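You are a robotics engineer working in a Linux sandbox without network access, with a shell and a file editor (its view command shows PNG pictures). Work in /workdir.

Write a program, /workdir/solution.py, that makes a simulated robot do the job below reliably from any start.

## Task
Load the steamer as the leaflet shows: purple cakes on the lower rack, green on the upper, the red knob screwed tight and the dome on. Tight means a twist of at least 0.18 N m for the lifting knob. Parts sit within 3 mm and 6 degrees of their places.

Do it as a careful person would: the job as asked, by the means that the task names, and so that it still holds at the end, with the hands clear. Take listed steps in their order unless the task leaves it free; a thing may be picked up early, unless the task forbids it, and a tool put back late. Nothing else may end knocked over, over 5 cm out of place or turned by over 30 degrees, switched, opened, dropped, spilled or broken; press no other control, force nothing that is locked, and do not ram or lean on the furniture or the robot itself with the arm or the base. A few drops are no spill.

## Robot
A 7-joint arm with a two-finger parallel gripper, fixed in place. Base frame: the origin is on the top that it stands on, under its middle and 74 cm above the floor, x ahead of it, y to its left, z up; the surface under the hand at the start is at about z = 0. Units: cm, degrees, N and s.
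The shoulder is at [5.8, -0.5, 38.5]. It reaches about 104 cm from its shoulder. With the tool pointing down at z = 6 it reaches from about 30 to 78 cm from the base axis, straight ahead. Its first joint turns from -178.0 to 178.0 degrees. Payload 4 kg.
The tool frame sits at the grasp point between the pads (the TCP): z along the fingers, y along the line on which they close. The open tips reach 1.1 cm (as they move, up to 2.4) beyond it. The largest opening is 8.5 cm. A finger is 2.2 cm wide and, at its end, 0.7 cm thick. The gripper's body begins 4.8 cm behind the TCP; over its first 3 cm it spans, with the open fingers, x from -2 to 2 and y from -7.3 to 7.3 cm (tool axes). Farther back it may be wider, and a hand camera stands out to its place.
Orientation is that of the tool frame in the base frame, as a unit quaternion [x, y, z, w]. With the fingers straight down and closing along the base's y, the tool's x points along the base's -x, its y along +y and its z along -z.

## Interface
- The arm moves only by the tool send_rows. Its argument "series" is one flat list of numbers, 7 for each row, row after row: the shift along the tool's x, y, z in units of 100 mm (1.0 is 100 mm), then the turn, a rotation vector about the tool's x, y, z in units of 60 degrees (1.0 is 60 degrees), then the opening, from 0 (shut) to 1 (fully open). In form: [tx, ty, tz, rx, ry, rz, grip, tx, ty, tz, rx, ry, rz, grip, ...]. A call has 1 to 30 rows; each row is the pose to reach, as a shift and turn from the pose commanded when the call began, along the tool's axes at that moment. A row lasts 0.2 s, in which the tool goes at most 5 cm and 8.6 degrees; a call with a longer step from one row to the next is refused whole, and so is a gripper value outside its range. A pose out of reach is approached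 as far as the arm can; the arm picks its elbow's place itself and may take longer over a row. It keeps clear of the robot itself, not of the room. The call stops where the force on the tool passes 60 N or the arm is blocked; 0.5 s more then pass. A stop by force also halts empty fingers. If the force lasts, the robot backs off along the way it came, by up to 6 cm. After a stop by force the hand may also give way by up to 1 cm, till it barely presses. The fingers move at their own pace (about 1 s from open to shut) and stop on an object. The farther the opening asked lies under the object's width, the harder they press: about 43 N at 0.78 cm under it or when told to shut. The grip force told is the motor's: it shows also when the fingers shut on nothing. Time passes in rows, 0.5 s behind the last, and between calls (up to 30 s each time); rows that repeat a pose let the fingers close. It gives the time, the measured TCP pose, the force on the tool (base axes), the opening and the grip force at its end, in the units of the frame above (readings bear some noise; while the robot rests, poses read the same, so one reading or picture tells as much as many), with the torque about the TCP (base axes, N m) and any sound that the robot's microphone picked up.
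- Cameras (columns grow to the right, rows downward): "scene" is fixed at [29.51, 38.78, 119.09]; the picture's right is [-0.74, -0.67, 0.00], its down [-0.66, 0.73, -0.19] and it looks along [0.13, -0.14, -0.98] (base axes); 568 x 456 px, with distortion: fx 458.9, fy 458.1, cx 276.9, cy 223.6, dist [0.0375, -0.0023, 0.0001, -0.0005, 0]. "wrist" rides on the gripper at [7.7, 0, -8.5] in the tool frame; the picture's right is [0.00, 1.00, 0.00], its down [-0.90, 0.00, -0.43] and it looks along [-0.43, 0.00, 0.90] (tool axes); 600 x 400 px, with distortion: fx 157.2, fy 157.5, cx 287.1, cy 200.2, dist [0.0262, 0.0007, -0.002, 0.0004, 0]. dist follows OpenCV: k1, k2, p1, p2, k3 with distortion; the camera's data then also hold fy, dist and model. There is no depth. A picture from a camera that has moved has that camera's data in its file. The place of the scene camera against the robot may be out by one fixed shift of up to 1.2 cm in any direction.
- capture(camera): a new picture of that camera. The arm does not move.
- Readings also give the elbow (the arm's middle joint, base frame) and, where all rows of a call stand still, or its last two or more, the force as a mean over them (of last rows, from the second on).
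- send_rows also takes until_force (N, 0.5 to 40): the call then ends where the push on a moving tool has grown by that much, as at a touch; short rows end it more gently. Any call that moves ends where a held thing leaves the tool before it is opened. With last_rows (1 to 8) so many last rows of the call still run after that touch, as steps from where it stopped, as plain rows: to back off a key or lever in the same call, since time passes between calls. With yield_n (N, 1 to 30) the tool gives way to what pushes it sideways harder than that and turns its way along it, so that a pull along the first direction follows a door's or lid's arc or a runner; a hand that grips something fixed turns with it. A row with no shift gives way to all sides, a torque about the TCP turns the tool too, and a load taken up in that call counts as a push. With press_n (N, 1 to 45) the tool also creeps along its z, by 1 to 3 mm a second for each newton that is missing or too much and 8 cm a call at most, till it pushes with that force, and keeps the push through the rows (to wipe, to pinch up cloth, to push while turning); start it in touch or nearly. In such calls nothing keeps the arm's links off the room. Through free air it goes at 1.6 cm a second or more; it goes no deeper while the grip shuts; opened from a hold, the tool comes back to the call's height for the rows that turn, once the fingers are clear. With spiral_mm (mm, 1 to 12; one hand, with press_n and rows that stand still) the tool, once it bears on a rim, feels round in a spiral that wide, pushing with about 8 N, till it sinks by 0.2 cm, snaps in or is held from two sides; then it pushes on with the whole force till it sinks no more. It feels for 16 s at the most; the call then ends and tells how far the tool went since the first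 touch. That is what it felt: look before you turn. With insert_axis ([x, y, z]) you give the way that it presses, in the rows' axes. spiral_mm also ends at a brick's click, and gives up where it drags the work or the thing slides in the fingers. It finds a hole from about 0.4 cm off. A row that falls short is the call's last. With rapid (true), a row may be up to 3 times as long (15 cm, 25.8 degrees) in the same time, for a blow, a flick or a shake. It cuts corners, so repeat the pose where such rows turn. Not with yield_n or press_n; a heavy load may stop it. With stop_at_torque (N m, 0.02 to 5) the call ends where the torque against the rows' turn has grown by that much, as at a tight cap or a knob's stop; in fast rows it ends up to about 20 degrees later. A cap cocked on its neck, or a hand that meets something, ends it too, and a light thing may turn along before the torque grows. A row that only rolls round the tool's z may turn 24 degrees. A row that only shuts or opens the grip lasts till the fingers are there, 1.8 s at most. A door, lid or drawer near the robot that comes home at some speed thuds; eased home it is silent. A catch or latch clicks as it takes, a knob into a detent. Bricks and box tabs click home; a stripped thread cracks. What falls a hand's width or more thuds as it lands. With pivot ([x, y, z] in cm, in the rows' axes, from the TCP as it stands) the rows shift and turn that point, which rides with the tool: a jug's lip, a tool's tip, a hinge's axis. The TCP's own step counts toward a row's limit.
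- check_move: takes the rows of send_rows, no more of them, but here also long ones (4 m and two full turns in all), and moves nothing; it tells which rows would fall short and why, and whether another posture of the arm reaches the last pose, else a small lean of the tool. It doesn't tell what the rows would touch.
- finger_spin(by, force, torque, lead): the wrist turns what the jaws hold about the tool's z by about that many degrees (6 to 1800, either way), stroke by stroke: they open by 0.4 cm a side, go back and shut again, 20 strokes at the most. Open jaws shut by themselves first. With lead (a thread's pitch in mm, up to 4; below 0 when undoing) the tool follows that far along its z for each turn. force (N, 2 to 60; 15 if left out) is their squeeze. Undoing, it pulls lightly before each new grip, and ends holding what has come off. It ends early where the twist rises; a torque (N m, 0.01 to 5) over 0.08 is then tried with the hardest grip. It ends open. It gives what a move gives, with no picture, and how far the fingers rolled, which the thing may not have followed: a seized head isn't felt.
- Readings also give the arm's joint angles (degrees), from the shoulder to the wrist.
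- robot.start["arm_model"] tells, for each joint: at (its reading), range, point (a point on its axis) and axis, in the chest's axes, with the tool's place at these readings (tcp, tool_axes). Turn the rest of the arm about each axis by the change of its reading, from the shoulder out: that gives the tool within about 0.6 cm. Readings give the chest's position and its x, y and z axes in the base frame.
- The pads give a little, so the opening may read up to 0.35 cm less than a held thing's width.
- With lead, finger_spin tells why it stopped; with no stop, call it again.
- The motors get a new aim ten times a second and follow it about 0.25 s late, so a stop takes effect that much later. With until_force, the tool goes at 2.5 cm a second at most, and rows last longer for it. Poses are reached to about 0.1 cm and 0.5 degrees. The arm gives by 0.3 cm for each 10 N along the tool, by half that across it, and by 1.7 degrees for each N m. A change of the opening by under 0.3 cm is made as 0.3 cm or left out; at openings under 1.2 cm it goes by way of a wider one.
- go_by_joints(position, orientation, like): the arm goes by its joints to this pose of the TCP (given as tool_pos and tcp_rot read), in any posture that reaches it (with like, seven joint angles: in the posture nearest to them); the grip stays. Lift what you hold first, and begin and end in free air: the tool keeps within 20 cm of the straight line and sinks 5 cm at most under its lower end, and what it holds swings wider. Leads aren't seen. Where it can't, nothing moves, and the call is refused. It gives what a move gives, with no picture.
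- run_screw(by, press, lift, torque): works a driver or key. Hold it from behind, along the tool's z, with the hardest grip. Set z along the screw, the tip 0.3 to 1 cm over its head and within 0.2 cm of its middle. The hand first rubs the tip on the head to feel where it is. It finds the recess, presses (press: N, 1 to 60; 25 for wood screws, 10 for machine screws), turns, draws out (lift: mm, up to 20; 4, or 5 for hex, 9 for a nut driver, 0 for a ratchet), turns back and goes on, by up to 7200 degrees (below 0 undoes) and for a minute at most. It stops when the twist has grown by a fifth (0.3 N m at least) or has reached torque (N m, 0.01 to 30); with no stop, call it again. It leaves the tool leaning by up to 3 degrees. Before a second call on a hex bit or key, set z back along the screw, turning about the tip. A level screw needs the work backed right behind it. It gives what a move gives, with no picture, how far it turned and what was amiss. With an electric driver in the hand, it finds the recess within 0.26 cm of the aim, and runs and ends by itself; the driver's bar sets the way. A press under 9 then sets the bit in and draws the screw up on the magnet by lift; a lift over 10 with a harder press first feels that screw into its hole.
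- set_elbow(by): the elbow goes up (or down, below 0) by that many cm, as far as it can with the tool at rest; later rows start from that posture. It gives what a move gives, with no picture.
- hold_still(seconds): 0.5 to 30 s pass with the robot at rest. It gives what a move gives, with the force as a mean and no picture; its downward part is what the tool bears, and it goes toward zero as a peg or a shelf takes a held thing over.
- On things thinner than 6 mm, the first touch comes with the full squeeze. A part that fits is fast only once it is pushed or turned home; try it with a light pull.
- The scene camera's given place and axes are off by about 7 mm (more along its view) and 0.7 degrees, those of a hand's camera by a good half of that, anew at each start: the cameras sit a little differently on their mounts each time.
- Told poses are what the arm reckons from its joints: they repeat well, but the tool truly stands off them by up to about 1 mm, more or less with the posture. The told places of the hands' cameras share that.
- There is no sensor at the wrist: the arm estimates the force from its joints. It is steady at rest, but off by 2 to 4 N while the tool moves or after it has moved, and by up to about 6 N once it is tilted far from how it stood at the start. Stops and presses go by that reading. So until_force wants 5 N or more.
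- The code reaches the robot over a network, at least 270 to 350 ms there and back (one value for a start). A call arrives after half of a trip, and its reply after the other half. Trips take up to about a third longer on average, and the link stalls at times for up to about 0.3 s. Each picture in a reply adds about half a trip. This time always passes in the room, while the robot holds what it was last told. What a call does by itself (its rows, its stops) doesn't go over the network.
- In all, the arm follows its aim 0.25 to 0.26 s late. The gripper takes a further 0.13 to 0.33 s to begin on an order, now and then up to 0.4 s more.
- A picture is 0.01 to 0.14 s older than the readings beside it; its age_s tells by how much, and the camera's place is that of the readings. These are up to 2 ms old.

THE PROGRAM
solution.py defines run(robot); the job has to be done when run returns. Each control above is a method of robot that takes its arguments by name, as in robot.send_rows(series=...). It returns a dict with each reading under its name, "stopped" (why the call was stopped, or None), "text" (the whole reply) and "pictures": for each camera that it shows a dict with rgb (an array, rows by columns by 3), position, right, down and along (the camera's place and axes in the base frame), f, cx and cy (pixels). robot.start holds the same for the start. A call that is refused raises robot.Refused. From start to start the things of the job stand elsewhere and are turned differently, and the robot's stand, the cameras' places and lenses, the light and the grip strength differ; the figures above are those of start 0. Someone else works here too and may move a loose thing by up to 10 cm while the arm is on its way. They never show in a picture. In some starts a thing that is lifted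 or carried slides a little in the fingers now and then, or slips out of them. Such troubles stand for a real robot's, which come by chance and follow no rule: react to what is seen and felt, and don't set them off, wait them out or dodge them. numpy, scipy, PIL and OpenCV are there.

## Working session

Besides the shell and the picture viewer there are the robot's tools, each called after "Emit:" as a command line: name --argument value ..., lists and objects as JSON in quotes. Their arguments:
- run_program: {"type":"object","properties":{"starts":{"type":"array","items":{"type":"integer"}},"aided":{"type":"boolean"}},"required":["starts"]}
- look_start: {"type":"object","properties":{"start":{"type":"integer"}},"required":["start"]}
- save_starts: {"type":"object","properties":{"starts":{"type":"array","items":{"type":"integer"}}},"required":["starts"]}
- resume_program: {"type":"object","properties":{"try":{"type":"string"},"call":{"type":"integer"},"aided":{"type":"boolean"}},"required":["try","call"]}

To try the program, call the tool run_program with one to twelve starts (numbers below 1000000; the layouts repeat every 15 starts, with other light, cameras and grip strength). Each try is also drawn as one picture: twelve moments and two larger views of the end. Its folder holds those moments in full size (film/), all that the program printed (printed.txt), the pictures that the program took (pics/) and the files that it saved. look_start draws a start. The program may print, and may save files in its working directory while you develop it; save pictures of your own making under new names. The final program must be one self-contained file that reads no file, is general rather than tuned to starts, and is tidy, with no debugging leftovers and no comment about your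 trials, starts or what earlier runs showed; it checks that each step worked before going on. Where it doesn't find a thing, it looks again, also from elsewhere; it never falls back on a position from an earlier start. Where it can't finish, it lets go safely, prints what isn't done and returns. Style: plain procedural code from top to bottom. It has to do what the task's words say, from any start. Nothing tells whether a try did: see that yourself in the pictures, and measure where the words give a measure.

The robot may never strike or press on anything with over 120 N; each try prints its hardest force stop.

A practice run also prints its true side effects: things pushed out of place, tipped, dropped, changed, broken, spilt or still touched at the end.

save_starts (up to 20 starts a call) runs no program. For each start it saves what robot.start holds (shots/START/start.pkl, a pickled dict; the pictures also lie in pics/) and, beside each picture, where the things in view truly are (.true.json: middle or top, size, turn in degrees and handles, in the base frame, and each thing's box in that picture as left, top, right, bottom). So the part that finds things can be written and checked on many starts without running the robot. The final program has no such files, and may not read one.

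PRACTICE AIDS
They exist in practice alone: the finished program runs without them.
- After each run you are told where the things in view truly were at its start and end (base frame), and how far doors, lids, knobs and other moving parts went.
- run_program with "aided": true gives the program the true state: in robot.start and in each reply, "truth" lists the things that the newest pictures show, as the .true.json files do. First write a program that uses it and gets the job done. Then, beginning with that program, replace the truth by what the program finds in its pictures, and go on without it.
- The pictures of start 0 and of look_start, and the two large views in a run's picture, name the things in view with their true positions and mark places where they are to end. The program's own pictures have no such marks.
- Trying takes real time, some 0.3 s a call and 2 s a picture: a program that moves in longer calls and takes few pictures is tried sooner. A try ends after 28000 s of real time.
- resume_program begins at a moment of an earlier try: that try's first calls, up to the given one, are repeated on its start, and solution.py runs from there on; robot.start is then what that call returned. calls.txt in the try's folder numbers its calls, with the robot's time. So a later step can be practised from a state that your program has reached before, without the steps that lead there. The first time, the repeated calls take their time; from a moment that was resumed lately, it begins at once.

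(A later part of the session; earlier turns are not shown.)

```bash
cd /workdir/dev; cat src/e_survey.py src/f_hand.py
```

```text
# ---------------------------------------------------------------- the survey

def find_walls(views):
    """Take walls to stand all along the table's outline, except where the floor shows beyond it."""
    W.table, W.walls = find_table(views), []
    corners = np.c_[W.table, np.zeros(len(W.table))]
    for a, b in zip(corners, np.roll(corners, -1, 0)):
        inward = toward(bearing(b - a) + 90)
        inward *= np.sign(inward @ (corners.mean(0) - a))
        beyond = np.array([np.linspace(a, b, 20) - out * inward for out in (4, 8)])
        if colour_share(views, "floor", beyond)[0].mean() < 0.15:
            W.walls.append(plane(inward, a)[None])


def survey(turn=0):
    """Pictures of the whole table from above, taken only where the hand is known to have room."""
    views = []
    angles = np.arange(-120, 91, 30) + turn
    posts = [(33, angle, -10) for angle in angles[::-1]] + [(58, angle, 20) for angle in angles]
    for _ in range(2):
        for radius, angle, lean in list(posts):
            for nearer in (0, 6, 12):
                goal = stance(SHOULDER + (radius - nearer) * toward(angle), 31, angle, lean)
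                over_table = cv2.pointPolygonTest(W.table.astype(np.float32), tuple(goal[:2]), True) > -4
                if over_table and reachable(goal, 1) and clearance([goal], WIDEST)[0] > 2 and way_to(goal):
                    travel(goal)
                    views.append(look())
                    posts.remove((radius, angle, lean))
                    find_walls(W.views + views)
                    break
    return views


def find_leaflets(views):
    """The leaflets on their stands. A leaflet's place is the middle of its foot, and it leans back along its x."""
    grid = level_grid((45, 0), 90, 1.0)
    paper = colour_share(views, "grey", grid)[0] - colour_share(views, "table", grid)[0]
    x, y = np.meshgrid(*[np.arange(-28, 29)] * 2)
    best, yaws = np.full(paper.shape, -1.0), np.zeros(paper.shape)
    for yaw in range(0, 360, 3):
        back, side = x * toward(yaw)[0] + y * toward(yaw)[1], abs(y * toward(yaw)[0] - x * toward(yaw)[1])
        areas = [(1, (back > 0) & (back < 3) & (side < 20.5)), (1, (back > 0) & (back < 12) & (side < 19)),
                 (-1, (back < 0) & (back > -2) & (side < 20.5)), (-1, (abs(back - 1) < 2) & (abs(side - 23) < 1.5))]
        score = cv2.filter2D(paper, -1, np.mean([sign * area / area.sum() for sign, area in areas], 0))
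        best, yaws = np.maximum(best, score), np.where(score > best, yaw, yaws)
    leaflets = []
    for place, score in peaks(best, grid, 3, 35):
        if score > 0.56:
            yaw = yaws.flat[np.linalg.norm(grid - place, axis=-1).argmin()]
            guesses = [new_thing("leaflet", place + side * toward(yaw + 90), yaw) for side in (-5, -2.5, 0, 2.5, 5)]
            leaflets.append(best_of(fit(views, guess, (2, 2, 0, 0, 0, 3), (10, 8, 6, 4, 3, 2), mount_spread=(0.2, 0.2))
                                    for guess in guesses))
    return leaflets


def find_clutter(views):
    """Posts for all that stands on the table and is not known; each is as high as the views leave possible."""
    grid = level_grid((45, 0), 75, 1.5)
    solid, tops = on_table(grid, 2.5), np.zeros(grid.shape[:2])
    for z in np.arange(0.5, 14, 1.5):
        share, count = colour_share(views, "table", grid + z * UP)
        solid &= (count > 0.9) & (share < 0.12) & (colour_share(views, "floor", grid + z * UP)[0] < (0.5 if z > 4 else 2))
        tops[solid] = z + 1.5
    W.clutter = np.c_[grid[..., :2].reshape(-1, 2), np.full(tops.size, 1.2), tops.ravel()][tops.ravel() > 0]


def take_stock(views):
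    """Find the leaflets and the parts that are not in the steamer yet; gives the kinds that are missing."""
    W.leaflets = leaflets = find_leaflets(views)
    corners = np.array([(x, y, z) for x, z in ((-1, 0), (-1, 1), (14.5, 27.5), (19, 0)) for y in (-22, 22)])
    W.things, missing = list(W.stack), []
    views = without(views, [leaflet.place + corners @ leaflet.axes.T for leaflet in leaflets] + [body_points(thing) for thing in W.stack])
    grid = level_grid((45, 0), 75, 0.5)
    for kind, number, least in KIT:
        free = on_table(grid, 2)
        for thing in W.things:
            free &= np.linalg.norm(grid - at(thing.place, 0), axis=-1) > radius_of(thing.kind) + (2.1 if thing.kind == "pan" else 0.6)
        remote = 0.002 * np.linalg.norm(grid - W.things[0].place, axis=-1) if W.things else 0 * free
        doubts = sum(np.linalg.norm(grid - thing.place, axis=-1) < 3 for thing in W.doubted if thing.kind == kind)
        scores = evidence(views, kind, grid) * free * (1 - remote) * 0.75 ** doubts
        number -= sum(thing.kind == kind for thing in W.stack)
        for place, score in peaks(scores, grid, number, 1.8 * radius_of(kind)):
            if score < 0.9 * least:
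                missing.append(kind)
                continue
            W.things.append(new_thing(kind, place))
            if kind in ("pan", "dome"):
                views = without(views, [body_points(W.things[-1])])
    if "pan" not in missing and not W.stack and leaflets:
        pan = W.things[0]
        pan.axes = min(leaflets, key=lambda leaflet: apart(leaflet.place, pan.place)).axes @ turned(-90)
    find_clutter(without(views, [thing.place + (body_points(thing) - thing.place) * 1.25 for thing in W.things]))
    return missing


def search_table():
    """Survey the table, and again from other places while parts are missing."""
    views = []
    for turn in (0, 15):
        views += survey(turn)
        if not take_stock(views):
            break
    return views


def viewpoint(target, face, back, z, choices=(0,)):
    """A free stance, about this far behind a target and near this face, from which the camera sees it."""
    for turn in choices:
        for rise, nearer in ((0, 0), (4, 0), (0, 5), (4, 5), (4, -4), (4, 10), (9, 0)):
            hand = stance(target - back * toward(face + turn) - nearer * toward(heading(target)), z + rise, face + turn)
            if (abs(to_polar(hand)[3]) < 160 and reachable(hand, 0.5)
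                    and clearance([hand], W.opening, None, W.held and W.held.load)[0] > 1.0 and way_to(hand)):
                return hand
    return None


def views_round(thing, posts):
    """Views of a thing from several sides; posts are (face against the thing's heading, distance behind it, height)."""
    views = []
    for turn, back, z in posts:
        hand = viewpoint(thing.place, heading(thing.place) + turn, back, z, (0, -0.3 * turn))
        if hand is not None:
            travel(hand)
            views.append(past_held(look()))
    return views


def relocate(thing, views):
    """Move a thing to where the views show one of its kind near by; tells whether they do."""
    grid = level_grid(thing.place, 14, 0.25) + thing.place[2] * UP
    away = np.linalg.norm(grid - thing.place, axis=-1)
    score = evidence(views, thing.kind, grid) * (1 - 0.015 * away)
    for other in W.things:
        if other is not thing and (other not in W.stack or thing not in W.stack):
            score *= np.linalg.norm(grid - at(other.place, thing.place[2]), axis=-1) > radius_of(other.kind)
    place, best = peaks(score, grid, 1, radius_of(thing.kind))[0]
    if best > 0.3:
        thing.place = place
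    return best > 0.3


def calibrate():
    """Find how the hand camera sits on its mount, from views of a rack from all round."""
    posts = [(-120, 3, 14), (-80, 3, 7), (-30, 5, 18), (0, 4, 8), (40, 3, 13), (80, 3, 7), (120, 3, 14)]
    for _ in range(2):
        for rack in sorted(loose("rack"), key=lambda rack: abs(apart(rack.place, SHOULDER) - 50)):
            views = views_round(rack, posts)
            if len(views) < 4 or not relocate(rack, views):
                continue
            found = fit_any_yaw(views, rack, (1, 1, 0, 0, 0, 10), 72, reaches=(12, 10, 8, 6, 4, 3, 2, 2), mount_spread=(0.6, 0.6))
            dbg("calibrate", len(views), found.place, found.mount, found.quality)
            if found.quality > 0.7:
                W.mount = found.mount
                return
            relocate(rack, views[-2:])
    raise Trouble("the hand camera could not be calibrated")


def loose(kind):
    return [thing for thing in W.things if thing.kind == kind and thing not in W.stack]


# ---------------------------------------------------------------- picking up and setting down

FACES = np.arange(-160, 161, 10)


def holding(place, face):
    """The stance with this face that has the held thing upright at a place."""
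    up = W.held.grip_axes[:, 2]
    lean = np.degrees(np.arctan2(up[0], -up[2]))
    return np.r_[place - attitude(face, lean) @ W.held.grip_place, face, lean]


def held_yaw():
    """The held thing's yaw against the hand's face."""
    return bearing(attitude(0, holding(UP, 0)[4]) @ W.held.grip_axes[:, 0])


def carried():
    """The held thing, with its pose brought up to date."""
    place, axes = tool_pose()
    W.held.place, W.held.axes = place + axes @ W.held.grip_place, axes @ W.held.grip_axes
    return W.held


def attach(thing, place, axes):
    """Take a thing to be in the fingers, with this pose."""
    tool_place, tool_axes = tool_pose()
    thing.grip_place, thing.grip_axes = (place - tool_place) @ tool_axes, tool_axes.T @ axes
    radius = radius_of(thing.kind)
    disc = np.vstack([circle(r, 0, int(4 * r) + 6) for r in np.arange(radius, 0, -1.5)])
    thing.load = np.c_[thing.grip_place + disc @ thing.grip_axes.T, np.zeros(len(disc))]
    W.held = thing


def grasp_stance(thing, face, lean):
    height, beyond = GRIPS[thing.kind][:2]
    return np.r_[thing.place + height * thing.axes[:, 2] - beyond * attitude(face, lean)[:, 2], face, lean]


def choose_grasp(thing, suits):
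    """The most upright grasp that has room; where there is a choice, one that suits the placing."""
    opening, options = GRIPS[thing.kind][3], []
    for lean in (0, 10, -10, 20, -20, 30, 40, 45, 50, 55, 60, 65):
        for turn in FACES if lean < 40 else np.arange(-160, 161, 2.5):
            hand = grasp_stance(thing, heading(thing.place) + turn, lean)
            column = [raised(hand, rise) for rise in (0, 1.5, 3, 5)]
            if abs(to_polar(hand)[3]) < 165 and all(reachable(step) for step in column):
                room = clearance(column, opening, thing).min()
                joints, _, elbow = arm_posture(hand)
                awkward = (abs(turn) / 300 + abs(lean) / 50 + ramp(abs(joints[5]), 20, 0) + 0.3 * (not reachable(hand, 0.6))
                           + 0.5 * ramp(elbow_room(elbow), 10, 0))
                if room > -0.2:
                    options.append((3 * min(room, 1.0) + (lean == 0 and suits(yaw_of(thing) - hand[3])) - awkward, hand))
        if max([merit for merit, _ in options], default=0) > 2:
            break
    for _, hand in sorted(options, key=lambda option: -option[0])[:25]:
        if way_to(raised(hand, 5), thing):
            return hand
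    raise Trouble(f"there is no room to grip the {thing.kind}")


def fit_cake(view, cake, spread, face=0.0):
    """Fit a cake, and its strip, whatever way that points."""
    rough = fit([view], cake, np.r_[spread[:5], 0], (6, 4, 3), face)
    rough.axes = rough.axes @ turned(wrap(strip_direction(view, rough) - yaw_of(rough), 180))
    found = fit([view], copy_of(cake, axes=cake.axes @ turned(yaw_of(rough) - yaw_of(cake))), spread, (6, 4, 3, 2, 2), face)
    found.axes = found.axes @ turned(wrap(strip_direction(view, found) - yaw_of(found), 180) / 2)
    return found


def measure(thing, view):
    """Measure a loose thing in a close view; tells whether it is there."""
    views = without([view], [body_points(other) for other in W.things if other.kind in ("pan", "dome") and other is not thing])
    if not relocate(thing, views):
        return False
    guesses = [copy_of(thing, place=thing.place + ahead * toward(view.hand[3])) for ahead in (0, -0.6, 0.6, -1.2, 1.2)]
    if thing.kind == "rack":
        found = fit_any_yaw([view], thing, (1, 1, 0, 0, 0, 10), 72)
    elif "cake" in thing.kind:
        found = best_of(fit_cake(view, guess, (1, 1, 0, 0, 0, 5)) for guess in guesses[:3])
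    else:
        found = best_of(fit([view], guess, (1, 1, 0, 0, 0, 0), (6, 4, 3, 2, 2)) for guess in guesses)
    dbg("measure", thing.kind, thing.place, found.place, found.quality)
    thing.fitted = found.quality > 0.5
    if thing.fitted:
        thing.place, thing.axes = found.place, found.axes
    return True


def grip(thing, hand):
    """Go down on a thing from just above, and close the fingers on it."""
    opening, thing.width = W.opening, GRIPS[thing.kind][2]
    shift(raised(hand, 3))
    if shift(hand, 0.5, guard=10):
        raise Trouble(f"the fingers met something beside the {thing.kind}")
    set_fingers(GRIPS[thing.kind][4])
    if abs(W.reading["finger_gap"] - thing.width) > 0.3:
        set_fingers(opening)
        raise Trouble(f"the fingers did not get hold of the {thing.kind}")
    across = tool_pose()[1][:, 1]
    attach(thing, thing.place - across * ((thing.place - tool_pose()[0]) @ across), thing.axes)


def pick(thing, suits):
    """Look at a thing from close by, grip it and lift it."""
    set_fingers(GRIPS[thing.kind][3])
    for _ in range(5):
        hand = choose_grasp(thing, suits)
        travel(raised(hand, 5), thing)
        expected = thing.place
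        if not measure(thing, look()):
            raise Trouble(f"the {thing.kind} is not where it was")
        if thing.fitted and apart(expected, thing.place) < 1.2:
            break
    else:
        W.doubted.append(copy_of(thing))
        raise Trouble(f"the {thing.kind} does not stand as it should")
    hand = choose_grasp(thing, suits) if hand[4] == 0 else grasp_stance(thing, *hand[3:])
    travel(raised(hand, 5), thing)
    grip(thing, hand)
    shift(raised(hand_now(), 5), 1.0)


def check_grip():
    """Measure how the held thing lies in the fingers now; tells whether that is clear."""
    thing, view, face = carried(), look(), hand_now()[3]
    slid = [copy_of(thing, place=thing.place - by * UP) for by in (0, 0.4, -0.4, 0.8, -0.8)]
    if "cake" in thing.kind:
        found = best_of(fit_cake(view, guess, (0.2, 0.05, 0.2, 0, 2, 5), face) for guess in slid)
    elif thing.kind == "rack":
        found = best_of(fit([view], copy_of(guess, axes=turned(turn) @ thing.axes), (0.3, 0.1, 0.3, 1, 5, 5), (6, 4, 3, 2, 2), face)
                        for guess in slid for turn in (0, -8, 8, -16, 16))
    elif thing.kind == "dome":
        found = best_of(fit([view], copy_of(guess, place=guess.place + ahead * toward(face)), (0.3, 0.1, 0.3, 0.5, 3, 0), (6, 4, 3, 2, 2), face)
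                        for guess in slid for ahead in (0, -0.4, 0.4))
    else:
        found = best_of(fit([view], guess, (0.1, 0.1, 0.2, 0, 0, 0), (4, 3, 2, 2), face) for guess in slid)
    dbg("grip", thing.kind, thing.grip_place, (found.place - thing.place) @ tool_pose()[1], tilt_of(found), wrap(yaw_of(found) - yaw_of(thing)), found.quality)
    if found.quality < 0.5:
        return False
    if radius_of(thing.kind) < 3:  # a small thing's distance shows poorly, and it is likeliest to have slid along the fingers
        sight = thing.place + 2 * UP - view.origin
        prior, noise = np.diag([0.07, 0.07, 0.3]) ** 2, 0.04 ** 2 * np.eye(3) + 0.25 ** 2 * np.outer(sight, sight) / (sight @ sight)
        found.place = thing.place + prior @ np.linalg.solve(prior + noise, found.place - thing.place)
    attach(thing, found.place, found.axes)
    return True


def trust_grip():
    if not check_grip():
        raise Trouble(f"the {W.held.kind} has slid in the fingers")


def lower_to(z, step):
    """Lower the held thing straight down till its underside is at a height; tells whether it touched first.

    The force reading jumps as the arm starts, so a touch counts only when a second push gets no farther.
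    """
    goal, stopped_at = raised(hand_now(), z - carried().place[2]), np.inf
    while shift(stance(hand_now(), *goal[2:]), step, guard=6):
        if hand_now()[2] > stopped_at - 0.15 or hand_now()[2] < goal[2] + 0.2:
            return True
        stopped_at = hand_now()[2]
    return False


def let_go(opening):
    thing, W.held = carried(), None
    set_fingers(opening)
    return thing


def set_down():
    """Stand the held thing on a free spot where the hand can take it from straight above."""
    thing = carried()
    grid = level_grid(SHOULDER + [20, 0, 0], 50, 2.0)
    span = np.linalg.norm(grid - at(SHOULDER, 0), axis=-1)
    spots = grid[on_table(grid, radius_of(thing.kind) + 4) & (span > 32) & (span < 66)]
    room = room_around(np.c_[spots, np.full(len(spots), radius_of(thing.kind))])
    merit = 8 * np.minimum(room, 5) - np.linalg.norm(spots - thing.place, axis=1)
    for index in np.argsort(-merit)[:60]:
        for turn in sorted(FACES[::3], key=lambda turn: abs(turn - to_polar(hand_now())[3])):
            hand = holding(spots[index], heading(spots[index]) + turn)
            column = [raised(hand, rise) for rise in (0, 2, 5)]
            if (room[index] > 1 and all(reachable(step, 1) and abs(arm_posture(step)[0][5]) > 15 for step in column)
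                    and elbow_room(arm_posture(hand)[2]) > 14
                    and clearance(column, GRIPS[thing.kind][3]).min() > 0.8 and way_to(column[-1])):
                travel(column[-1])
                check_grip()
                hand = holding(spots[index], hand[3])
                shift(raised(hand, 1.2), 1.0, guard=10)
                lower_to(-0.1, 0.15)
                let_go(GRIPS[thing.kind][3])
                thing.place, thing.axes = at(thing.place, 0), turned(yaw_of(thing))
                shift(raised(hand_now(), 5), 1.0)
                return
    raise Trouble(f"there is no free spot for the {thing.kind}")


def take(kind, suits=lambda yaw: True):
    """Get a thing of a kind into an upright grip; suits tells which yaws against the hand's face will do."""
    if not loose(kind):
        raise Trouble(f"no {kind} is to be seen")
    thing = min(loose(kind), key=lambda thing: apart(thing.place, W.stack[0].place))
    for _ in range(3):
        pick(thing, suits)
        if abs(hand_now()[4]) < 3 and suits(held_yaw()):
            return thing
        set_down()
    raise Trouble(f"no grip on the {kind} suits its place")
```

```bash
cd /workdir/dev; cat src/g_job.py src/z_run.py
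```

```text
# ---------------------------------------------------------------- the steamer

def racks():
    return [thing for thing in W.stack if thing.kind == "rack"]


def past_held(view):
    """A view with the held thing marked as hiding what is behind."""
    return without([view], [body_points(carried())] if W.held else [])[0]


def handle_yaw(views, pan):
    """The yaw, within a quarter turn of the pan's present one, at which its dark handles show."""
    yaws = yaw_of(pan) + np.arange(-90, 90, 2)
    pads = np.array([(x, y, 3.6) for x in (-11.7, -11.1, 11.1, 11.7) for y in np.linspace(-2, 2, 9)])
    points = np.array([pan.place + pads @ turned(yaw).T for yaw in yaws])
    return yaws[(colour_share(views, "black", points)[0] - colour_share(views, "table", points)[0]).mean(1).argmax()]


def measure_pan():
    """Measure the pan from all round; what is in it goes with it."""
    pan = W.stack[0]
    for _ in range(3):
        before = copy_of(pan)
        high = [body_points(thing) for thing in W.stack[1:] if thing.place[2] > 8]
        views = views_round(pan, [(turn, -6 if high else 4, 19.5 if high else 18.5) for turn in (-130, -45, 45, 130)])
        rims = without(views, high)
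        found = fit(rims, pan, (1, 1, 0, 0, 0, 0), (8, 6, 4))
        found = fit(rims, new_thing("pan", found.place, handle_yaw(rims, found)), (1, 1, 0, 0, 0, 3))
        dbg("pan", len(views), found.place, yaw_of(found), found.quality)
        if found.quality > 0.5:
            pan.place, pan.axes = found.place, found.axes
        elif not high:
            relocate(pan, views[-2:])
        turn = pan.axes @ before.axes.T
        for thing in W.stack[1:]:
            thing.place, thing.axes = pan.place + turn @ (thing.place - before.place), turn @ thing.axes
        if found.quality > 0.5:
            return
    raise Trouble("the pan cannot be measured")


def inspect(face):
    """Look into the steamer, and make sure of its place and of its top rack's yaw; gives the view."""
    pan, held = W.stack[0], W.held
    top = racks()[-1] if racks() else pan
    back = max(7.5, radius_of(held.kind) + 4) if held else 7.5
    for first in (True, False):
        hand = viewpoint(pan.place, face, back, ROD + 1.8 + (held.grip_place[2] if held else 2.4), sorted(FACES, key=abs))
        if hand is None:
            raise Trouble("there is no room to look into the steamer")
        travel(hand)
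        view = past_held(look())
        found = best_of(fit([view], copy_of(top, axes=turned(turn) @ top.axes), (0.2, 0.2, 0, 0, 0, 3)) for turn in (0, -6, 6))
        dbg("inspect", top.kind, found.place, found.place - top.place, tilt_of(found), wrap(yaw_of(found) - yaw_of(pan), 72) * (top is not pan), found.quality)
        if found.quality > 0.3 and apart(found.place, pan.place) < 0.3:
            if top is not pan:
                top.axes = found.axes
            break
        if first:
            measure_pan()
    return view


def room_at_hole(index, face):
    """The room that the hand has to go down to a hole of the top rack and open there."""
    column = [stance(seat_of(index), seat_of(index)[2] + rise, face) for rise in (3.9, 6, 8, 11)]
    return clearance(column, 5.6).min() if reachable(column[0], 0.5) else -1


def over_rod(face):
    """Bring the held thing over the rod."""
    inspect(face)
    travel(holding(at(W.stack[0].place, ROD + 1.8), face))
    trust_grip()
    shift(holding(at(W.stack[0].place, ROD + 0.7), face), 0.5)


def feel_for_hole(width):
    note(W.robot.send_rows(series=rows_for([hand_now()] * 2), press_n=6, spiral_mm=width))


def slide_on_rod(face, z):
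    """Thread the held thing on the rod, feeling for the bore where it catches, and lower it toward its seat's height.

    It goes no lower than keeps the gripper's body off the rod's top.
    """
    over_rod(face)
    low = max(z + 0.1, ROD - 4.7 - W.held.grip_place[2])
    for _ in range(5):
        touched = carried().place[2] > ROD - 2 and lower_to(ROD - 2.2, 0.2) or lower_to(low, 0.6)
        if not touched or carried().place[2] < low + 0.4:
            return
        feel_for_hole(4 if carried().place[2] > ROD - 0.6 else 2)
        if carried().place[2] < low + 0.4:
            return
    raise Trouble(f"the {W.held.kind} does not go on the rod")


def leave(seat, opening):
    """Let go of the held thing, which has reached its seat, and lift the hand out of the steamer."""
    thing = carried()
    thing.place, thing.axes, W.held = seat, turned(yaw_of(thing)), None
    W.stack.append(thing)
    set_fingers(opening)
    shift(stance(hand_now(), max(ROD + 4.2, hand_now()[2] + 4), *hand_now()[3:]), 1.5)


def load_spacer(z):
    pan = W.stack[0]
    if W.stack[-1].kind != "spacer":
        take("spacer")
        slide_on_rod(heading(pan.place), z)
        leave(at(pan.place, z), 3.2)
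    view = inspect(heading(pan.place))
    dark = colour_share([view], "black", W.stack[-1].place + circle(0.85, 3.1, 24)[None])[0].mean()
    dbg("spacer dark", dark)
    if dark < 0.4:
        W.stack.pop()
        raise Trouble("the spacer is not on the rod")


def turn_due(rack):
    """The turn that would bring a rack to the yaw that it is to have in the pan."""
    return wrap(yaw_of(W.stack[0]) + rack.pan_yaw - yaw_of(rack), 72)


def turn_rack():
    """Turn the rack, held on the rod, to its yaw."""
    for _ in range(3):
        check_grip()
        off = turn_due(carried())
        if abs(off) < 0.7:
            return
        shift(hand_now() + [0, 0, 0, off, 0])


def true_rack():
    """Make sure that the top rack has its yaw; if not, turn it by its hub."""
    pan, rack = W.stack[0], racks()[-1]
    seat = at(pan.place, rack.place[2])
    for _ in range(3):
        if abs(turn_due(rack)) < 1.7:
            return
        face = heading(seat) + wrap(yaw_of(rack) - heading(seat), 45)
        hand = stance(seat, max(seat[2] + 3.4, ROD - 4.7), face)
        set_fingers(3.2)
        travel(stance(hand, ROD + 4.2, face))
        grip(rack, hand)
        try:
            turn_rack()
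        finally:
            rack.place, rack.axes, W.held = seat, turned(yaw_of(carried() if W.held else rack)), None
        set_fingers(3.2)
        shift(stance(hand_now(), ROD + 4.2, *hand_now()[3:]), 1.5)
        inspect(face)
    raise Trouble("the rack does not stay as it is turned")


def load_rack(z, yaw):
    pan = W.stack[0]
    if W.stack[-1].kind != "rack":
        rack = take("rack")
        rack.pan_yaw = yaw
        trust_grip()
        face = heading(pan.place)
        slide_on_rod(face + wrap(yaw_of(pan) + yaw - held_yaw() - face, 72), z)
        turn_rack()
        leave(at(pan.place, z), 3.2)
    inspect(hand_now()[3])
    true_rack()


def seat_of(index, turn=0.0):
    """The place of a cake in a hole of the top rack, were that turned by so much."""
    rack = racks()[-1]
    return rack.place + turned(turn) @ rack.axes @ (HOLES[index] - SUNK * UP)


def seat_cake(index, face):
    """Lower the held cake into a hole from above it, with its strip along the pan's handles.

    The rack turns freely on the rod and follows the cup, so the aim lies toward where the hole belongs.
    """
    seat = seat_of(index, np.clip(turn_due(racks()[-1]), -1.3, 1.3))
    shift(holding(seat + 4.5 * UP, face))
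    trust_grip()
    face += wrap(yaw_of(W.stack[0]) - yaw_of(carried()), 180)
    if room_at_hole(index, face) < 0:
        raise Trouble("the cake has turned in the fingers")
    shift(holding(seat + 2.2 * UP, face))
    if lower_to(seat[2] + 0.4, 0.3) and carried().place[2] > seat[2] + 0.8:
        raise Trouble("the cake does not go into its hole")
    racks()[-1].cakes += 1
    leave(seat, 5.6)


def load_cake(kind, index):
    pan, rack = W.stack[0], racks()[-1]
    faces = heading(pan.place) + np.arange(-160, 161, 2)
    faces = faces[np.convolve([room_at_hole(index, face) > 0.1 for face in faces], np.ones(5), "same") > 4.5]

    def faces_for(yaw):
        """The free faces that turn a cake, held with this yaw, along the pan's handles; the easiest first."""
        return sorted(faces[abs(wrap(yaw_of(pan) - yaw - faces, 180)) <= 1], key=lambda face: abs(face - heading(pan.place)))

    if rack.cakes == index:
        take(kind, lambda yaw: bool(faces_for(yaw)))
        face = faces_for(held_yaw())[0]
        inspect(face)
        travel(holding(at(seat_of(index), ROD + 1.8), face))
        seat_cake(index, face)
    for limit in (4, 4.5, 5):
        cake, view = W.stack[-1], inspect(hand_now()[3])
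        found = fit_cake(view, copy_of(cake, place=seat_of(index)), (0.3, 0.3, 0.1, 0, 0, 5))
        off = wrap(yaw_of(found) + turn_due(rack) - yaw_of(pan), 180)
        dbg("seated", found.place - seat_of(index), off, found.quality)
        shown = colour_share([view], kind.split()[0], seat_of(index) + circle(1.5, 3.3, 24)[None])[0].mean()
        dbg("shown", shown)
        if found.quality + 0.2 * shown < 0.4 or apart(found.place, seat_of(index)) > 0.3:
            raise Trouble("the cake does not sit in its hole")
        true_rack()
        if abs(off) < limit:
            return
        face = min(faces, key=lambda face: abs(wrap(face - hand_now()[3])))
        cake.place, cake.axes = seat_of(index), turned(yaw_of(pan) + off - turn_due(rack))
        hand = raised(grasp_stance(cake, face, 0), 0.45)
        set_fingers(5.6)
        travel(stance(hand, ROD + 4.2, face))
        grip(cake, hand)
        W.stack.pop()
        rack.cakes -= 1
        shift(raised(hand, 2), 0.5)
        seat_cake(index, face)
    raise Trouble("the cake does not stay as it is turned")


def holds_fast():
    """Pull lightly on the held thing; tells whether it stays where it is."""
    low = hand_now()[2]
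    for _ in range(6):
        note(W.robot.send_rows(series=rows_for([raised(hand_now(), 0.15)] * 2)))
        dbg("pull", hand_now()[2] - low, W.reading["contact_force"])
        if hand_now()[2] > low + 0.16 or W.reading["contact_force"][2] < -5.5:
            break
    return hand_now()[2] <= low + 0.16


def start_thread():
    """Set the held knob on the rod and give it a part of a turn, till a light pull shows that the thread has it."""
    for width in (0, 3, 4):
        if not lower_to(ROD - 1.2, 0.1):
            break
        if width:
            feel_for_hole(width)
        start = hand_now()
        dbg("knob at", carried().place)
        note(W.robot.send_rows(series=rows_for([start - [0, 0, 0, turn, 0] for turn in range(5, 41, 5)]), press_n=5))
        if holds_fast():
            return
        shift(raised(start, 0.4))
    raise Trouble("the knob does not find the thread")


def spin_knob():
    """Turn the knob down its thread, two turns at most; tells whether the twist rose to the one asked for."""
    if W.reading["finger_gap"] > 2:
        note(W.robot.finger_spin(by=720, force=15, torque=0.33, lead=1.25))
        W.opening = W.reading["finger_gap"]
    return "twist" in (W.reading["stopped"] or "")


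def screw_knob():
    pan = W.stack[0]
    face, seat = heading(pan.place) - 20, 12.4
    if W.stack[-1].kind != "knob":
        take("knob")
        over_rod(face)
        start_thread()
        W.stack.append(let_go(GRIPS["knob"][3]))
        hand = grasp_stance(W.stack[-1], face - 40, 0)
    else:
        hand = grasp_stance(W.stack[-1], face - 40, 0)
        set_fingers(GRIPS["knob"][3])
        travel(raised(hand, 4))
    shift(hand, 0.5, guard=10)
    knob = W.stack[-1]
    tight = any(spin_knob() for _ in range(5)) and spin_knob()
    set_fingers(GRIPS["knob"][3])
    shift(raised(hand_now(), 4), 1.0)
    view = inspect(face)
    found = fit([view], new_thing("knob", at(pan.place, seat)), (0.2, 0.2, 0.4, 0, 0, 0))
    dbg("knob seated", found.place - at(pan.place, seat), found.quality)
    if found.quality < 0.5:
        W.stack.pop()
        raise Trouble("the knob is not on the rod")
    knob.place, knob.axes = found.place, found.axes
    if not tight or found.place[2] > seat + 0.4:
        raise Trouble("the knob is not screwed tight")


def seat_dome(face):
    """Lower the held dome, from over the pan, on to the ledge inside its rim."""
    pan = W.stack[0]
    for _ in range(3):
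        trust_grip()
        shift(holding(at(pan.place, carried().place[2] - 0.8), face))
        if carried().place[2] > 6:
            lower_to(5.5, 1.0)
        if lower_to(3.0, 0.2) and carried().place[2] > 3.9:
            feel_for_hole(5)
        dbg("dome at", carried().place)
        if carried().place[2] < 3.9:
            return leave(at(pan.place, 3.4), GRIPS["dome"][3])
        shift(raised(hand_now(), 3), 1.0)
    raise Trouble("the dome does not go into the pan")


def put_dome():
    pan = W.stack[0]
    face = heading(pan.place)
    if W.stack[-1].kind != "dome":
        take("dome")
        travel(holding(at(pan.place, 16.8), face))
        seat_dome(face)
    for _ in range(3):
        dome = W.stack[-1]
        set_fingers(GRIPS["dome"][3])
        travel(raised(grasp_stance(dome, face, 0), 5))
        found = fit([look()], dome, (0.3, 0.3, 0.3, 2, 2, 0))
        dbg("dome seated", found.place - dome.place, tilt_of(found), found.quality)
        if found.quality > 0.3 and np.linalg.norm(found.place - dome.place) < 0.5 and tilt_of(found) < 2:
            return
        dome.place, dome.axes = found.place, found.axes
        grip(dome, grasp_stance(dome, face, 0))
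        W.stack.pop()
        shift(raised(hand_now(), 3), 1.0)
        seat_dome(face)
    raise Trouble("the dome does not sit in the pan")


# ---------------------------------------------------------------- the job

def find_steamer():
    """Survey the table, calibrate the hand camera and measure the pan."""
    views = search_table()
    calibrate()
    if "pan" in take_stock(views):
        raise Trouble("no pan is to be seen")
    W.stack = [W.things[0]]
    measure_pan()


def clear_hand():
    """Lift the hand out of the work, and put down what it holds."""
    if not W.held:
        look()
        set_fingers(min(max(W.opening, W.reading["finger_gap"] + 1), WIDEST))
    shift(raised(hand_now(), max(2, 18 - hand_now()[2])), 1.0, guard=12)
    if W.held:
        set_down()
    if wrist_flipped():
        unflip_wrist()


def persist(step, *details):
    """Do a step; after trouble, clear the hand, look over the table and go on with the step."""
    for attempt in range(6):
        try:
            if attempt:
                was_held = W.held
                clear_hand()
                if not was_held:
                    set_fingers(WIDEST)
                    search_table()
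            return step(*details)
        except (Trouble, W.robot.Refused) as trouble:
            print(f"Trouble: {trouble}.")
            dbg("TROUBLE", trouble)
    raise Trouble("a step failed again and again")


def give_up():
    """Leave the hand empty and clear; a thing that has no free spot is lowered till it rests, and let go there."""
    for _ in range(2):
        try:
            return clear_hand()
        except (Trouble, W.robot.Refused):
            if W.held:
                lower_to(0, 0.5)
                let_go(GRIPS[W.held.kind][3])


def run(robot):
    start = robot.start
    W.robot, W.reading, W.opening, W.held = robot, start, WIDEST, None
    W.mount, W.clutter = np.zeros(6), np.zeros((0, 4))
    W.things, W.stack, W.doubted, W.leaflets = [], [], [], []
    scene, wrist = start["pictures"]["scene"], start["pictures"]["wrist"]
    W.tint = table_tint(wrist["rgb"][:220])
    W.views = [make_view(scene, table_tint(scene["rgb"])), hand_view(wrist)]
    find_walls(W.views)
    shift(stance(hand_now(), 31, *hand_now()[3:]))

    steps = [("finding the steamer", find_steamer)]
    for level, kind, z, yaw in (("lower", "purple cake", 1.6, 0), ("upper", "green cake", 7.0, 36)):
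        steps += [(f"{level} spacer", load_spacer, z), (f"{level} rack", load_rack, z + 3.1, yaw)]
        steps += [(f"{kind} {index + 1}", load_cake, kind, index) for index in range(5)]
    steps += [("red knob", screw_knob), ("dome", put_dome)]
    try:
        while steps:
            persist(*steps[0][1:])
            steps.pop(0)
        print("The steamer is loaded.")
    except Trouble as trouble:
        print(f"Stopped: {trouble}. Not done: {', '.join(step[0] for step in steps)}.")
        give_up()
```

```bash
cd /workdir/dev; cat dbg.py harness.py body1.py body2.py r1.py off.py ed.py; cat sum.py
```

```text
# ---- development logging
import pickle as _pk, time as _tm, traceback as _tb
np.set_printoptions(precision=2, suppress=True, linewidth=170)
_run = run
_log = open('trace.txt', 'w')
def dbg(*a): print(*a, file=_log, flush=True)
class _Spy:
    def __init__(s, r): s.r = r; s.start = r.start; s.Refused = r.Refused; s.n = 0; s.pics = {}
    def __getattr__(s, name):
        def f(**kw):
            s.n += 1
            who = '>'.join(fr.name for fr in _tb.extract_stack()[:-1] if 'solution' in fr.filename and fr.name not in ('run', '<module>'))
            try: r = getattr(s.r, name)(**kw)
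            except s.r.Refused as e:
                dbg(s.n, who, name, 'REFUSED', e, kw); raise
            if name == 'capture':
                s.pics[s.n] = dict(pic={k: v for k, v in r['pictures'][kw['camera']].items() if k != 'rgb'}, reading={k: v for k, v in W.reading.items() if k not in ('pictures', 'truth')}, mount=W.mount.copy(), truth=r.get('truth'), who=who, tint=W.tint)
                dbg(s.n, who, 'capture')
                if W.held and r.get('truth'):
                    T = r['truth']['things'] if isinstance(r['truth'], dict) else r['truth']; p, R = tool_pose()
                    t = min(T, key=lambda t: np.linalg.norm(np.array(t['centre']) - p))
                    dbg('     TRUTH held', t['name'], (np.array(t['centre']) - p) @ R, 'tilt', t['tilt'], 'yaw', round(wrap(t['yaw'] - hand_now()[3])))
            elif name == 'check_move': dbg(s.n, who, 'check', r['text'][:200].replace('\n', '|'))
            else:
                old = W.reading; W.reading = r; h = hand_now(); W.reading = old
                extra = [l[:110] for l in r['text'].split('\n') if l.split(':')[0] not in ('clock', 'tool_pos', 'tcp_rot', 'contact_force', 'torque', 'finger_gap', 'grip_force', 'joint angles', 'elbow', 'chest position', 'chest axes', "joints allow a turn about the tool's z of", 'mean force', 'truth')]
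                dbg(s.n, who, name if name != 'send_rows' else len(kw['series']) // 7, {k: round(v, 2) for k, v in kw.items() if isinstance(v, (int, float))} or '', 't%.0f' % r['clock'], h, np.round(r['joint angles']).astype(int), 'F', r['contact_force'], r['finger_gap'], r['grip_force'], extra or '')
            return r
        return f
def run(robot):
    spy = _Spy(robot); t = _tm.process_time()
    try: _run(spy)
    finally:
        _pk.dump(dict(pics=spy.pics, start={k: v for k, v in robot.start.items()}), open('log.pkl', 'wb')); dbg('cpu', _tm.process_time() - t)
_states = {}
_persist = persist
def persist(step, *details):
    _states[W.robot.n] = _pk.dumps(_plain({k: v for k, v in vars(W).items() if k not in ('robot', 'reading', 'views')}))
    dbg('STEP', W.robot.n, step.__name__, *details)
    _pk.dump(_states, open('states.pkl', 'wb'))
    return _persist(step, *details)
def _plain(d):
    ids = {}
    def go(x):
        if isinstance(x, Record):
            if id(x) not in ids: ids[id(x)] = {'__rec__': 1, **{k: go(v) for k, v in vars(x).items()}}
            return ids[id(x)]
        return [go(y) for y in x] if isinstance(x, list) else x
    return {k: go(v) for k, v in d.items()}
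def _restore(blob):
    ids = {}
    def go(x):
        if isinstance(x, dict) and '__rec__' in x:
            if id(x) not in ids: ids[id(x)] = Record(**{k: go(v) for k, v in x.items() if k != '__rec__'})
            return ids[id(x)]
        return [go(y) for y in x] if isinstance(x, list) else x
    vars(W).update({k: go(v) for k, v in _pk.loads(blob).items()})
# usage: python3 harness.py RUN CALL body.py  -> solution.py that restores the state at CALL and runs body(robot)
import sys,pickle,glob,os,zlib,base64
os.system('/workdir/dev/mk.sh')
d=glob.glob(f'/workdir/runs/{sys.argv[1]}*')[0];S=pickle.load(open(d+'/states.pkl','rb'))
print([l.strip() for l in open(d+'/trace.txt') if l.startswith('STEP')])
blob=base64.b64encode(zlib.compress(S[int(sys.argv[2])]))
open('/workdir/solution.py','a').write(f'''

import zlib as _z, base64 as _b
class _Faulty(_Spy):
    plan = None
    def send_rows(s, **kw):
        who = '>'.join(fr.name for fr in _tb.extract_stack()[:-1] if 'solution' in fr.filename)
        n = len(kw['series']) // 7
        if s.plan and W.held and s.plan[0] in who and n >= s.plan[1]:
            rows = np.array(kw['series']).reshape(-1, 7); k = int(s.plan[2] * n)
            rows[k:, 6] = min((W.held.width + 1.0) / WIDEST, 1); rows = rows[:k + 5]; rows = np.vstack([rows] + [rows[-1:]] * max(0, k + 5 - len(rows)))
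            kw['series'] = rows[:30].ravel().tolist(); s.plan = None; dbg('INJECT', W.held.kind, who[-60:])
        return _Spy.__getattr__(s, 'send_rows')(**kw)
def _truth(name, near):
    t = W.robot.capture(camera='wrist')['truth']; T = t['things'] if isinstance(t, dict) else t
    T = [x for x in T if name in x['name']]
    if not T: return None
    x = min(T, key=lambda x: apart(x['centre'], near)); return x['name'], x['centre'], 'tilt', x['tilt'], 'yaw', x['yaw']
def run(robot):
    spy = _Faulty(robot); _restore(_z.decompress(_b.b64decode({blob!r})))
    W.robot, W.reading = spy, robot.start
    vars(W).setdefault('doubted', []); vars(W).setdefault('fallen', None)
    scene = robot.capture(camera='scene')['pictures']['scene']; W.views = [make_view(scene, table_tint(scene['rgb']))]
    try: body(spy)
    finally: _pk.dump(dict(pics=spy.pics, start={{}}), open('log.pkl', 'wb'))
'''+open(sys.argv[3]).read())
def body(robot):
    pan = W.stack[0]
    def drop(kind, name, plan, go):
        try:
            thing = take(kind); robot.plan = plan; go()
            print('no drop', kind); set_down(); return
        except Trouble as t: print(t)
        if W.held: set_down(); return
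        robot.plan = None
        h = hand_now(); set_fingers(8); shift(raised(h, 4))
        print('DROP', kind, plan, 'hand', h.round(1), _truth(name, h), 'pan', pan.place.round(1))
        if thing in W.things: W.things.remove(thing)
    def far(z=18.7):
        h = hand_now(); p = to_polar(h); travel(stance(h, z, h[3]))
        travel(from_polar([p[0], p[1] + (35 if p[1] > 0 else -35) * (1 if abs(p[1]) < 30 else -0.6), z, p[3], 0]))
    drop('purple cake', 'purple', ('sweep', 8, 0.3), far)
    drop('spacer', 'spacer', ('sweep', 8, 0.3), far)
    drop('knob', 'knob', ('sweep', 8, 0.3), far)
    drop('green cake', 'green', ('sweep', 8, 0.2), far)
    def hover(i):
        face = [f for f in heading(pan.place) + FACES if room_at_hole(i, f) > 0.3][3]
        travel(holding(at(seat_of(i), ROD + 1.8), face)); robot.plan = ('shift', 1, 0); shift(raised(hand_now(), 0.1))
    def view():
        inspect(heading(pan.place)); robot.plan = ('shift', 1, 0); shift(raised(hand_now(), 0.1))
    drop('purple cake', 'purple', None, lambda: hover(2))
    drop('purple cake', 'purple', None, view)
    drop('green cake', 'green', None, lambda: hover(3))
    drop('rack', 'rack', ('sweep', 8, 0.3), far)
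    drop('dome', 'dome', ('sweep', 8, 0.3), far)
def body(robot):
    pan = W.stack[0]
    def drop(kind, name, lean, where=None):
        thing = take(kind); h = hand_now()
        if where is None:
            travel(stance(h, 12, heading(h), 0)); shift(stance(hand_now(), 12, heading(h), lean))
        else: travel(holding(at(where, 15.2), heading(where)))
        h = carried().place; W.held = None; set_fingers(8); shift(raised(hand_now(), 4)); travel(stance(hand_now(), 22, heading(h)))
        thing.place = at(h, 0); thing.axes = np.eye(3)
        shoot(thing, name)
        W.things.remove(thing); W.clutter = np.vstack([W.clutter, [*h[:2], 4, 5]])
    def shoot(thing, name):
        n = robot.n
        views_round(thing, [(turn, -2, 22) for turn in (-110, 0, 110)]); t = _truth(name, thing.place); m = robot.n
        top = t[1][2]; thing.place = at(t[1], max(top - 1.9, 0))
        views_round(thing, [(turn, 0, top + 9) for turn in (-110, 0, 110)])
        print('SHOT', thing.kind, n, m, robot.n, t)
    drop('spacer', 'spacer', 0, pan.place + [-6, 1, 0])
    drop('purple cake', 'purple', 75)
    drop('knob', 'knob', 70)
    drop('spacer', 'spacer', 70)
    drop('green cake', 'green', 60)
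    drop('green cake', 'green', 0, pan.place + [-3, -9.5, 0])
    drop('rack', 'rack', 0, pan.place + [-3, 12, 0])
from off import *
class R2(Run):
    def __init__(s,d):
        s.d=d=glob.glob(f'/workdir/runs/{d}*')[0];s.pics=pickle.load(open(d+'/log.pkl','rb'))['pics']
        files=sorted(f for f in glob.glob(d+'/pics/*wrist.png'))
        files=files[len(files)-len(s.pics):];s.file=dict(zip(s.pics,files))
if __name__=='__main__':
    r=R2('026');W.held=None;ims=[]
    for kind,a,b,c,p in (('spacer',14,26,43,(42.8,-2.5,2.2)),('knob',115,128,145,(40.1,-14.3,1.4)),('spacer',177,188,213,(39,12.4,1)),('green',329,343,360,(47.5,-9.9,2.9)),('rack',374,386,401,(46.1,10.5,4.1))):
        ns=[n for n in r.pics if a<n<=c and n!=b];print(kind,ns)
        for n in ns[:1]+ns[-3:]:
            v=r.view(n);u=project(v,np.array(p)).astype(int);h=50 if kind!='rack' else 110
            im=cv2.copyMakeBorder(v.rgb,200,200,200,200,0)[u[1]+200-h:u[1]+200+h,u[0]+200-h:u[0]+200+h,::-1];ims.append(cv2.resize(im,(240,240),interpolation=cv2.INTER_CUBIC))
    sheet(ims,4)
import sys,pickle,glob,json,os;sys.path.insert(0,'/workdir/dev')
os.system('cat /workdir/dev/src/*.py > /workdir/dev/main.py')
import main
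from main import *
main.dbg=print
np.set_printoptions(precision=2,suppress=True,linewidth=200)
def things(t): return [] if t is None else (t['things'] if isinstance(t,dict) else t)
class Run:
    def __init__(s,d):
        s.d=d=glob.glob(f'/workdir/runs/{d}*')[0];L=pickle.load(open(d+'/log.pkl','rb'));s.start=L['start'];s.pics=L['pics']
        files=sorted(f for f in glob.glob(d+'/pics/*.png') if not os.path.basename(f).startswith('000'))
        assert len(files)==len(s.pics),(len(files),len(s.pics))
        s.file=dict(zip(s.pics,files));s.truth={}
        for t in things(s.start.get('truth'))+[t for p in s.pics.values() if 'survey' in p['who'] for t in things(p['truth'])]: s.truth[(t['name'],*t['centre'])]=t
        s.truth=list(s.truth.values())
    def begin(s):
        W.reading,W.opening,W.held=s.start,WIDEST,None;W.mount,W.things,W.stack,W.clutter,W.leaflets=np.zeros(6),[],[],np.zeros((0,4)),[]
        scene,wrist=s.start['pictures']['scene'],s.start['pictures']['wrist'];W.tint=table_tint(wrist['rgb'][:220])
        W.views=[make_view(scene,table_tint(scene['rgb'])),hand_view(wrist)];W.views[0].rgb=scene['rgb'];W.views[1].rgb=wrist['rgb']
    def view(s,n,own=True):
        p=s.pics[n];W.reading=p['reading']
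        if own: W.mount=p['mount'];W.tint=p['tint']
        rgb=cv2.imread(s.file[n])[:,:,::-1].copy();v=hand_view(dict(p['pic'],rgb=rgb));v.rgb=rgb;v.truth=things(p['truth']);v.n=n;return v
    def views(s,who,own=True): return [s.view(n,own) for n,p in s.pics.items() if who in p['who']]
def sheet(ims,cols,f='/workdir/dev/a.png'):
    H=max(i.shape[0] for i in ims);Wd=max(i.shape[1] for i in ims);M=np.zeros((-(-len(ims)//cols)*H,cols*Wd,3),np.uint8)
    for k,im in enumerate(ims): M[k//cols*H:k//cols*H+im.shape[0],k%cols*Wd:k%cols*Wd+im.shape[1]]=im if im.ndim==3 else im[...,None]
    cv2.imwrite(f,M)
def sub(f,a,b):
    f='/workdir/dev/src/'+f;s=open(f).read(); assert s.count(a)==1,(f,a,s.count(a)); open(f,'w').write(s.replace(a,b))
def between(f,a,b,new):
    f='/workdir/dev/src/'+f;s=open(f).read();i=s.index(a);j=s.index(b,i+1) if b else len(s);open(f,'w').write(s[:i]+new+s[j:])
import sys,glob,re,pickle,numpy as np
def wrap(a,p): return (a+p/2)%p-p/2
for d in sorted(glob.glob(f'/workdir/runs/{sys.argv[1]}*')):
    T=open(d+'/trace.txt').read();print('==',d.split('/')[-1],re.findall(r'^cpu (\d+)',T,re.M))
    num=lambda l:[float(x) for x in re.findall(r'-?\d+\.\d*(?:e-?\d+)?',l)]
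    L=T.split('\n');g=lambda p:[num(l) for l in L if l.startswith(p)]
    print(' dark',np.round(sum(g('spacer dark'),[]),2),'knob',[np.round(x[2],2).item() for x in g('knob at')],[np.round(x,2).tolist() for x in g('knob seated')],'dome',[np.round(x[2],2).item() for x in g('dome at')],[np.round(x,2).tolist() for x in g('dome seated')])
    S=np.array(g('seated'))
    if len(S): print(' seated n',len(S),'max xy %.2f yaw %.1f minq %.2f'%(np.hypot(S[:,0],S[:,1]).max(),abs(S[:,3]).max(),S[:,4].min()),end=';')
    I=np.array(g('inspect'))
    if len(I): print(' inspect max off %.2f minq %.2f'%(np.hypot(I[:,3],I[:,4]).max(),I[:,-1].min()),'yaw %.1f'%abs(wrap(I[:,-2],36)).max(),end=';')
    M=np.array(g('measure'));print(' measure n',len(M),'minq %.2f'%M[:,-1].min() if len(M) else '',end=';')
    G=np.array(g('grip'));print(' grip max %.2f minq %.2f'%(np.linalg.norm(G[:,3:6],axis=1).max(),G[:,-1].min()) if len(G) else '','spirals',T.count('spiral_mm'),'pan',len(g('pan ')),'calib',len(g('calibrate')),'setdown',len(re.findall('set_down>let_go',T)),'true_rack',len(re.findall('true_rack>grip>set_f',T)))
    F=[(np.linalg.norm(num(m.group(1))),l) for l in L for m in [re.search(r' F \[(.*?)\]',l)] if m]
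    for f,l in sorted(F,reverse=True)[:2]:
        if f>8: print('  F %.0f'%f,l[:70])
    for l in L:
        if 'TROUBLE' in l or 'REFUSED' in l: print('  ',l[:150])
    P=pickle.load(open(d+'/log.pkl','rb'))['pics'];th=lambda t:[] if t is None else (t['things'] if isinstance(t,dict) else t)
    A=[t for p in P.values() for t in th(p['truth'])];pan=[t for t in A if 'pan' in t['name']]
    if not A: continue
    pl=g('pan ')[-1];c=np.array(pan[-1]['centre'][:2] if pan else pl[:2]);py=pan[-1]['yaw'] if pan else pl[3];last={}
    for t in A:
        x=np.array(t['centre'][:2])-c;z=t['centre'][2]
        if np.hypot(*x)<7 and z<14 and not ('purple' in t['name'] and z>8) and 'pan' not in t['name']:
            a=(np.degrees(np.arctan2(x[1],x[0]))-py-90);k=round(a/36)%10 if 'cake' in t['name'] else 0
            if 'cake' in t['name']: x=x-5.6*np.array([np.cos(np.radians(py+90+36*k)),np.sin(np.radians(py+90+36*k))])
            last[t['name'][:6],k,z>8]='%s%d z%.1f d%.1f%s%s'%(t['name'].split()[-1 if 'cake' not in t['name'] else 0][:4],k,z,np.hypot(*x),' y%.0f'%wrap(t['yaw']-py,180 if 'cake' in t['name'] else 36) if 'cake' in t['name'] or 'rack' in t['name'] else '',' t%d'%t['tilt'] if t['tilt'] else '')
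    print('  ',' | '.join(last[k] for k in sorted(last)))
```

```bash
cd /workdir; ls runs | tr '\n' ' '; echo; grep -c "slipped" runs/*/trace.txt | grep -v ":0"; for f in $(grep -l "slipped" runs/0[12]*/trace.txt); do echo $f; grep -B2 "slipped" $f | cut -c1-260; done
```

```text
002_start10 003_start0 004_start0 005_start10 006_start0 007_start0 008_start0 009_start0 010_start0 011_start1 011_start8 012_start0 012_start10 012_start11 012_start12 012_start13 012_start2 012_start3 012_start4 012_start5 012_start6 012_start7 012_start9 013_start13 013_start14 013_start4 013_start9 014_start0 015_start0 016_start1 016_start2 016_start3 016_start4 017_start5 017_start6 017_start7 017_start8 018_start5 018_start6 018_start7 018_start8 019_start10 019_start11 019_start12 019_start13 019_start14 019_start9 020_start11 021_start15 021_start16 021_start17 021_start18 021_start19 021_start20 021_start21 021_start22 021_start23 021_start24 021_start25 021_start26 022_start21 023_start21 023_start26 023_start27 023_start28 023_start29 023_start30 023_start31 023_start32 023_start33 023_start34 023_start35 023_start37 024_start26 025_start27 026_start27 
runs/023_start21/trace.txt:1
runs/023_start21/trace.txt
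82 persist>persist>load_spacer>slide_on_rod>lower_to>shift 6 {'until_force': 6} t167 [ 32.05 -37.09  15.99 -55.03   0.15] [-46  38  14 104 -14  39  12] F [-0.3, 1.2, 0.4] 2.03 16.6 ['stopped in row 3: the force on the tool changed by as much as was asked; the 
83 persist>persist>load_spacer>slide_on_rod>feel_for_hole 2 {'press_n': 6, 'spiral_mm': 2} t173 [ 32.02 -37.    10.78 -55.03   0.15] [-48  44  12 106 -16  32  14] F [0.6, 0.5, -0.2] 1.64 0.1 ['stopped in row 2: the held thing left the tool; the commanded pose 
TROUBLE the spacer slipped out of the fingers
```

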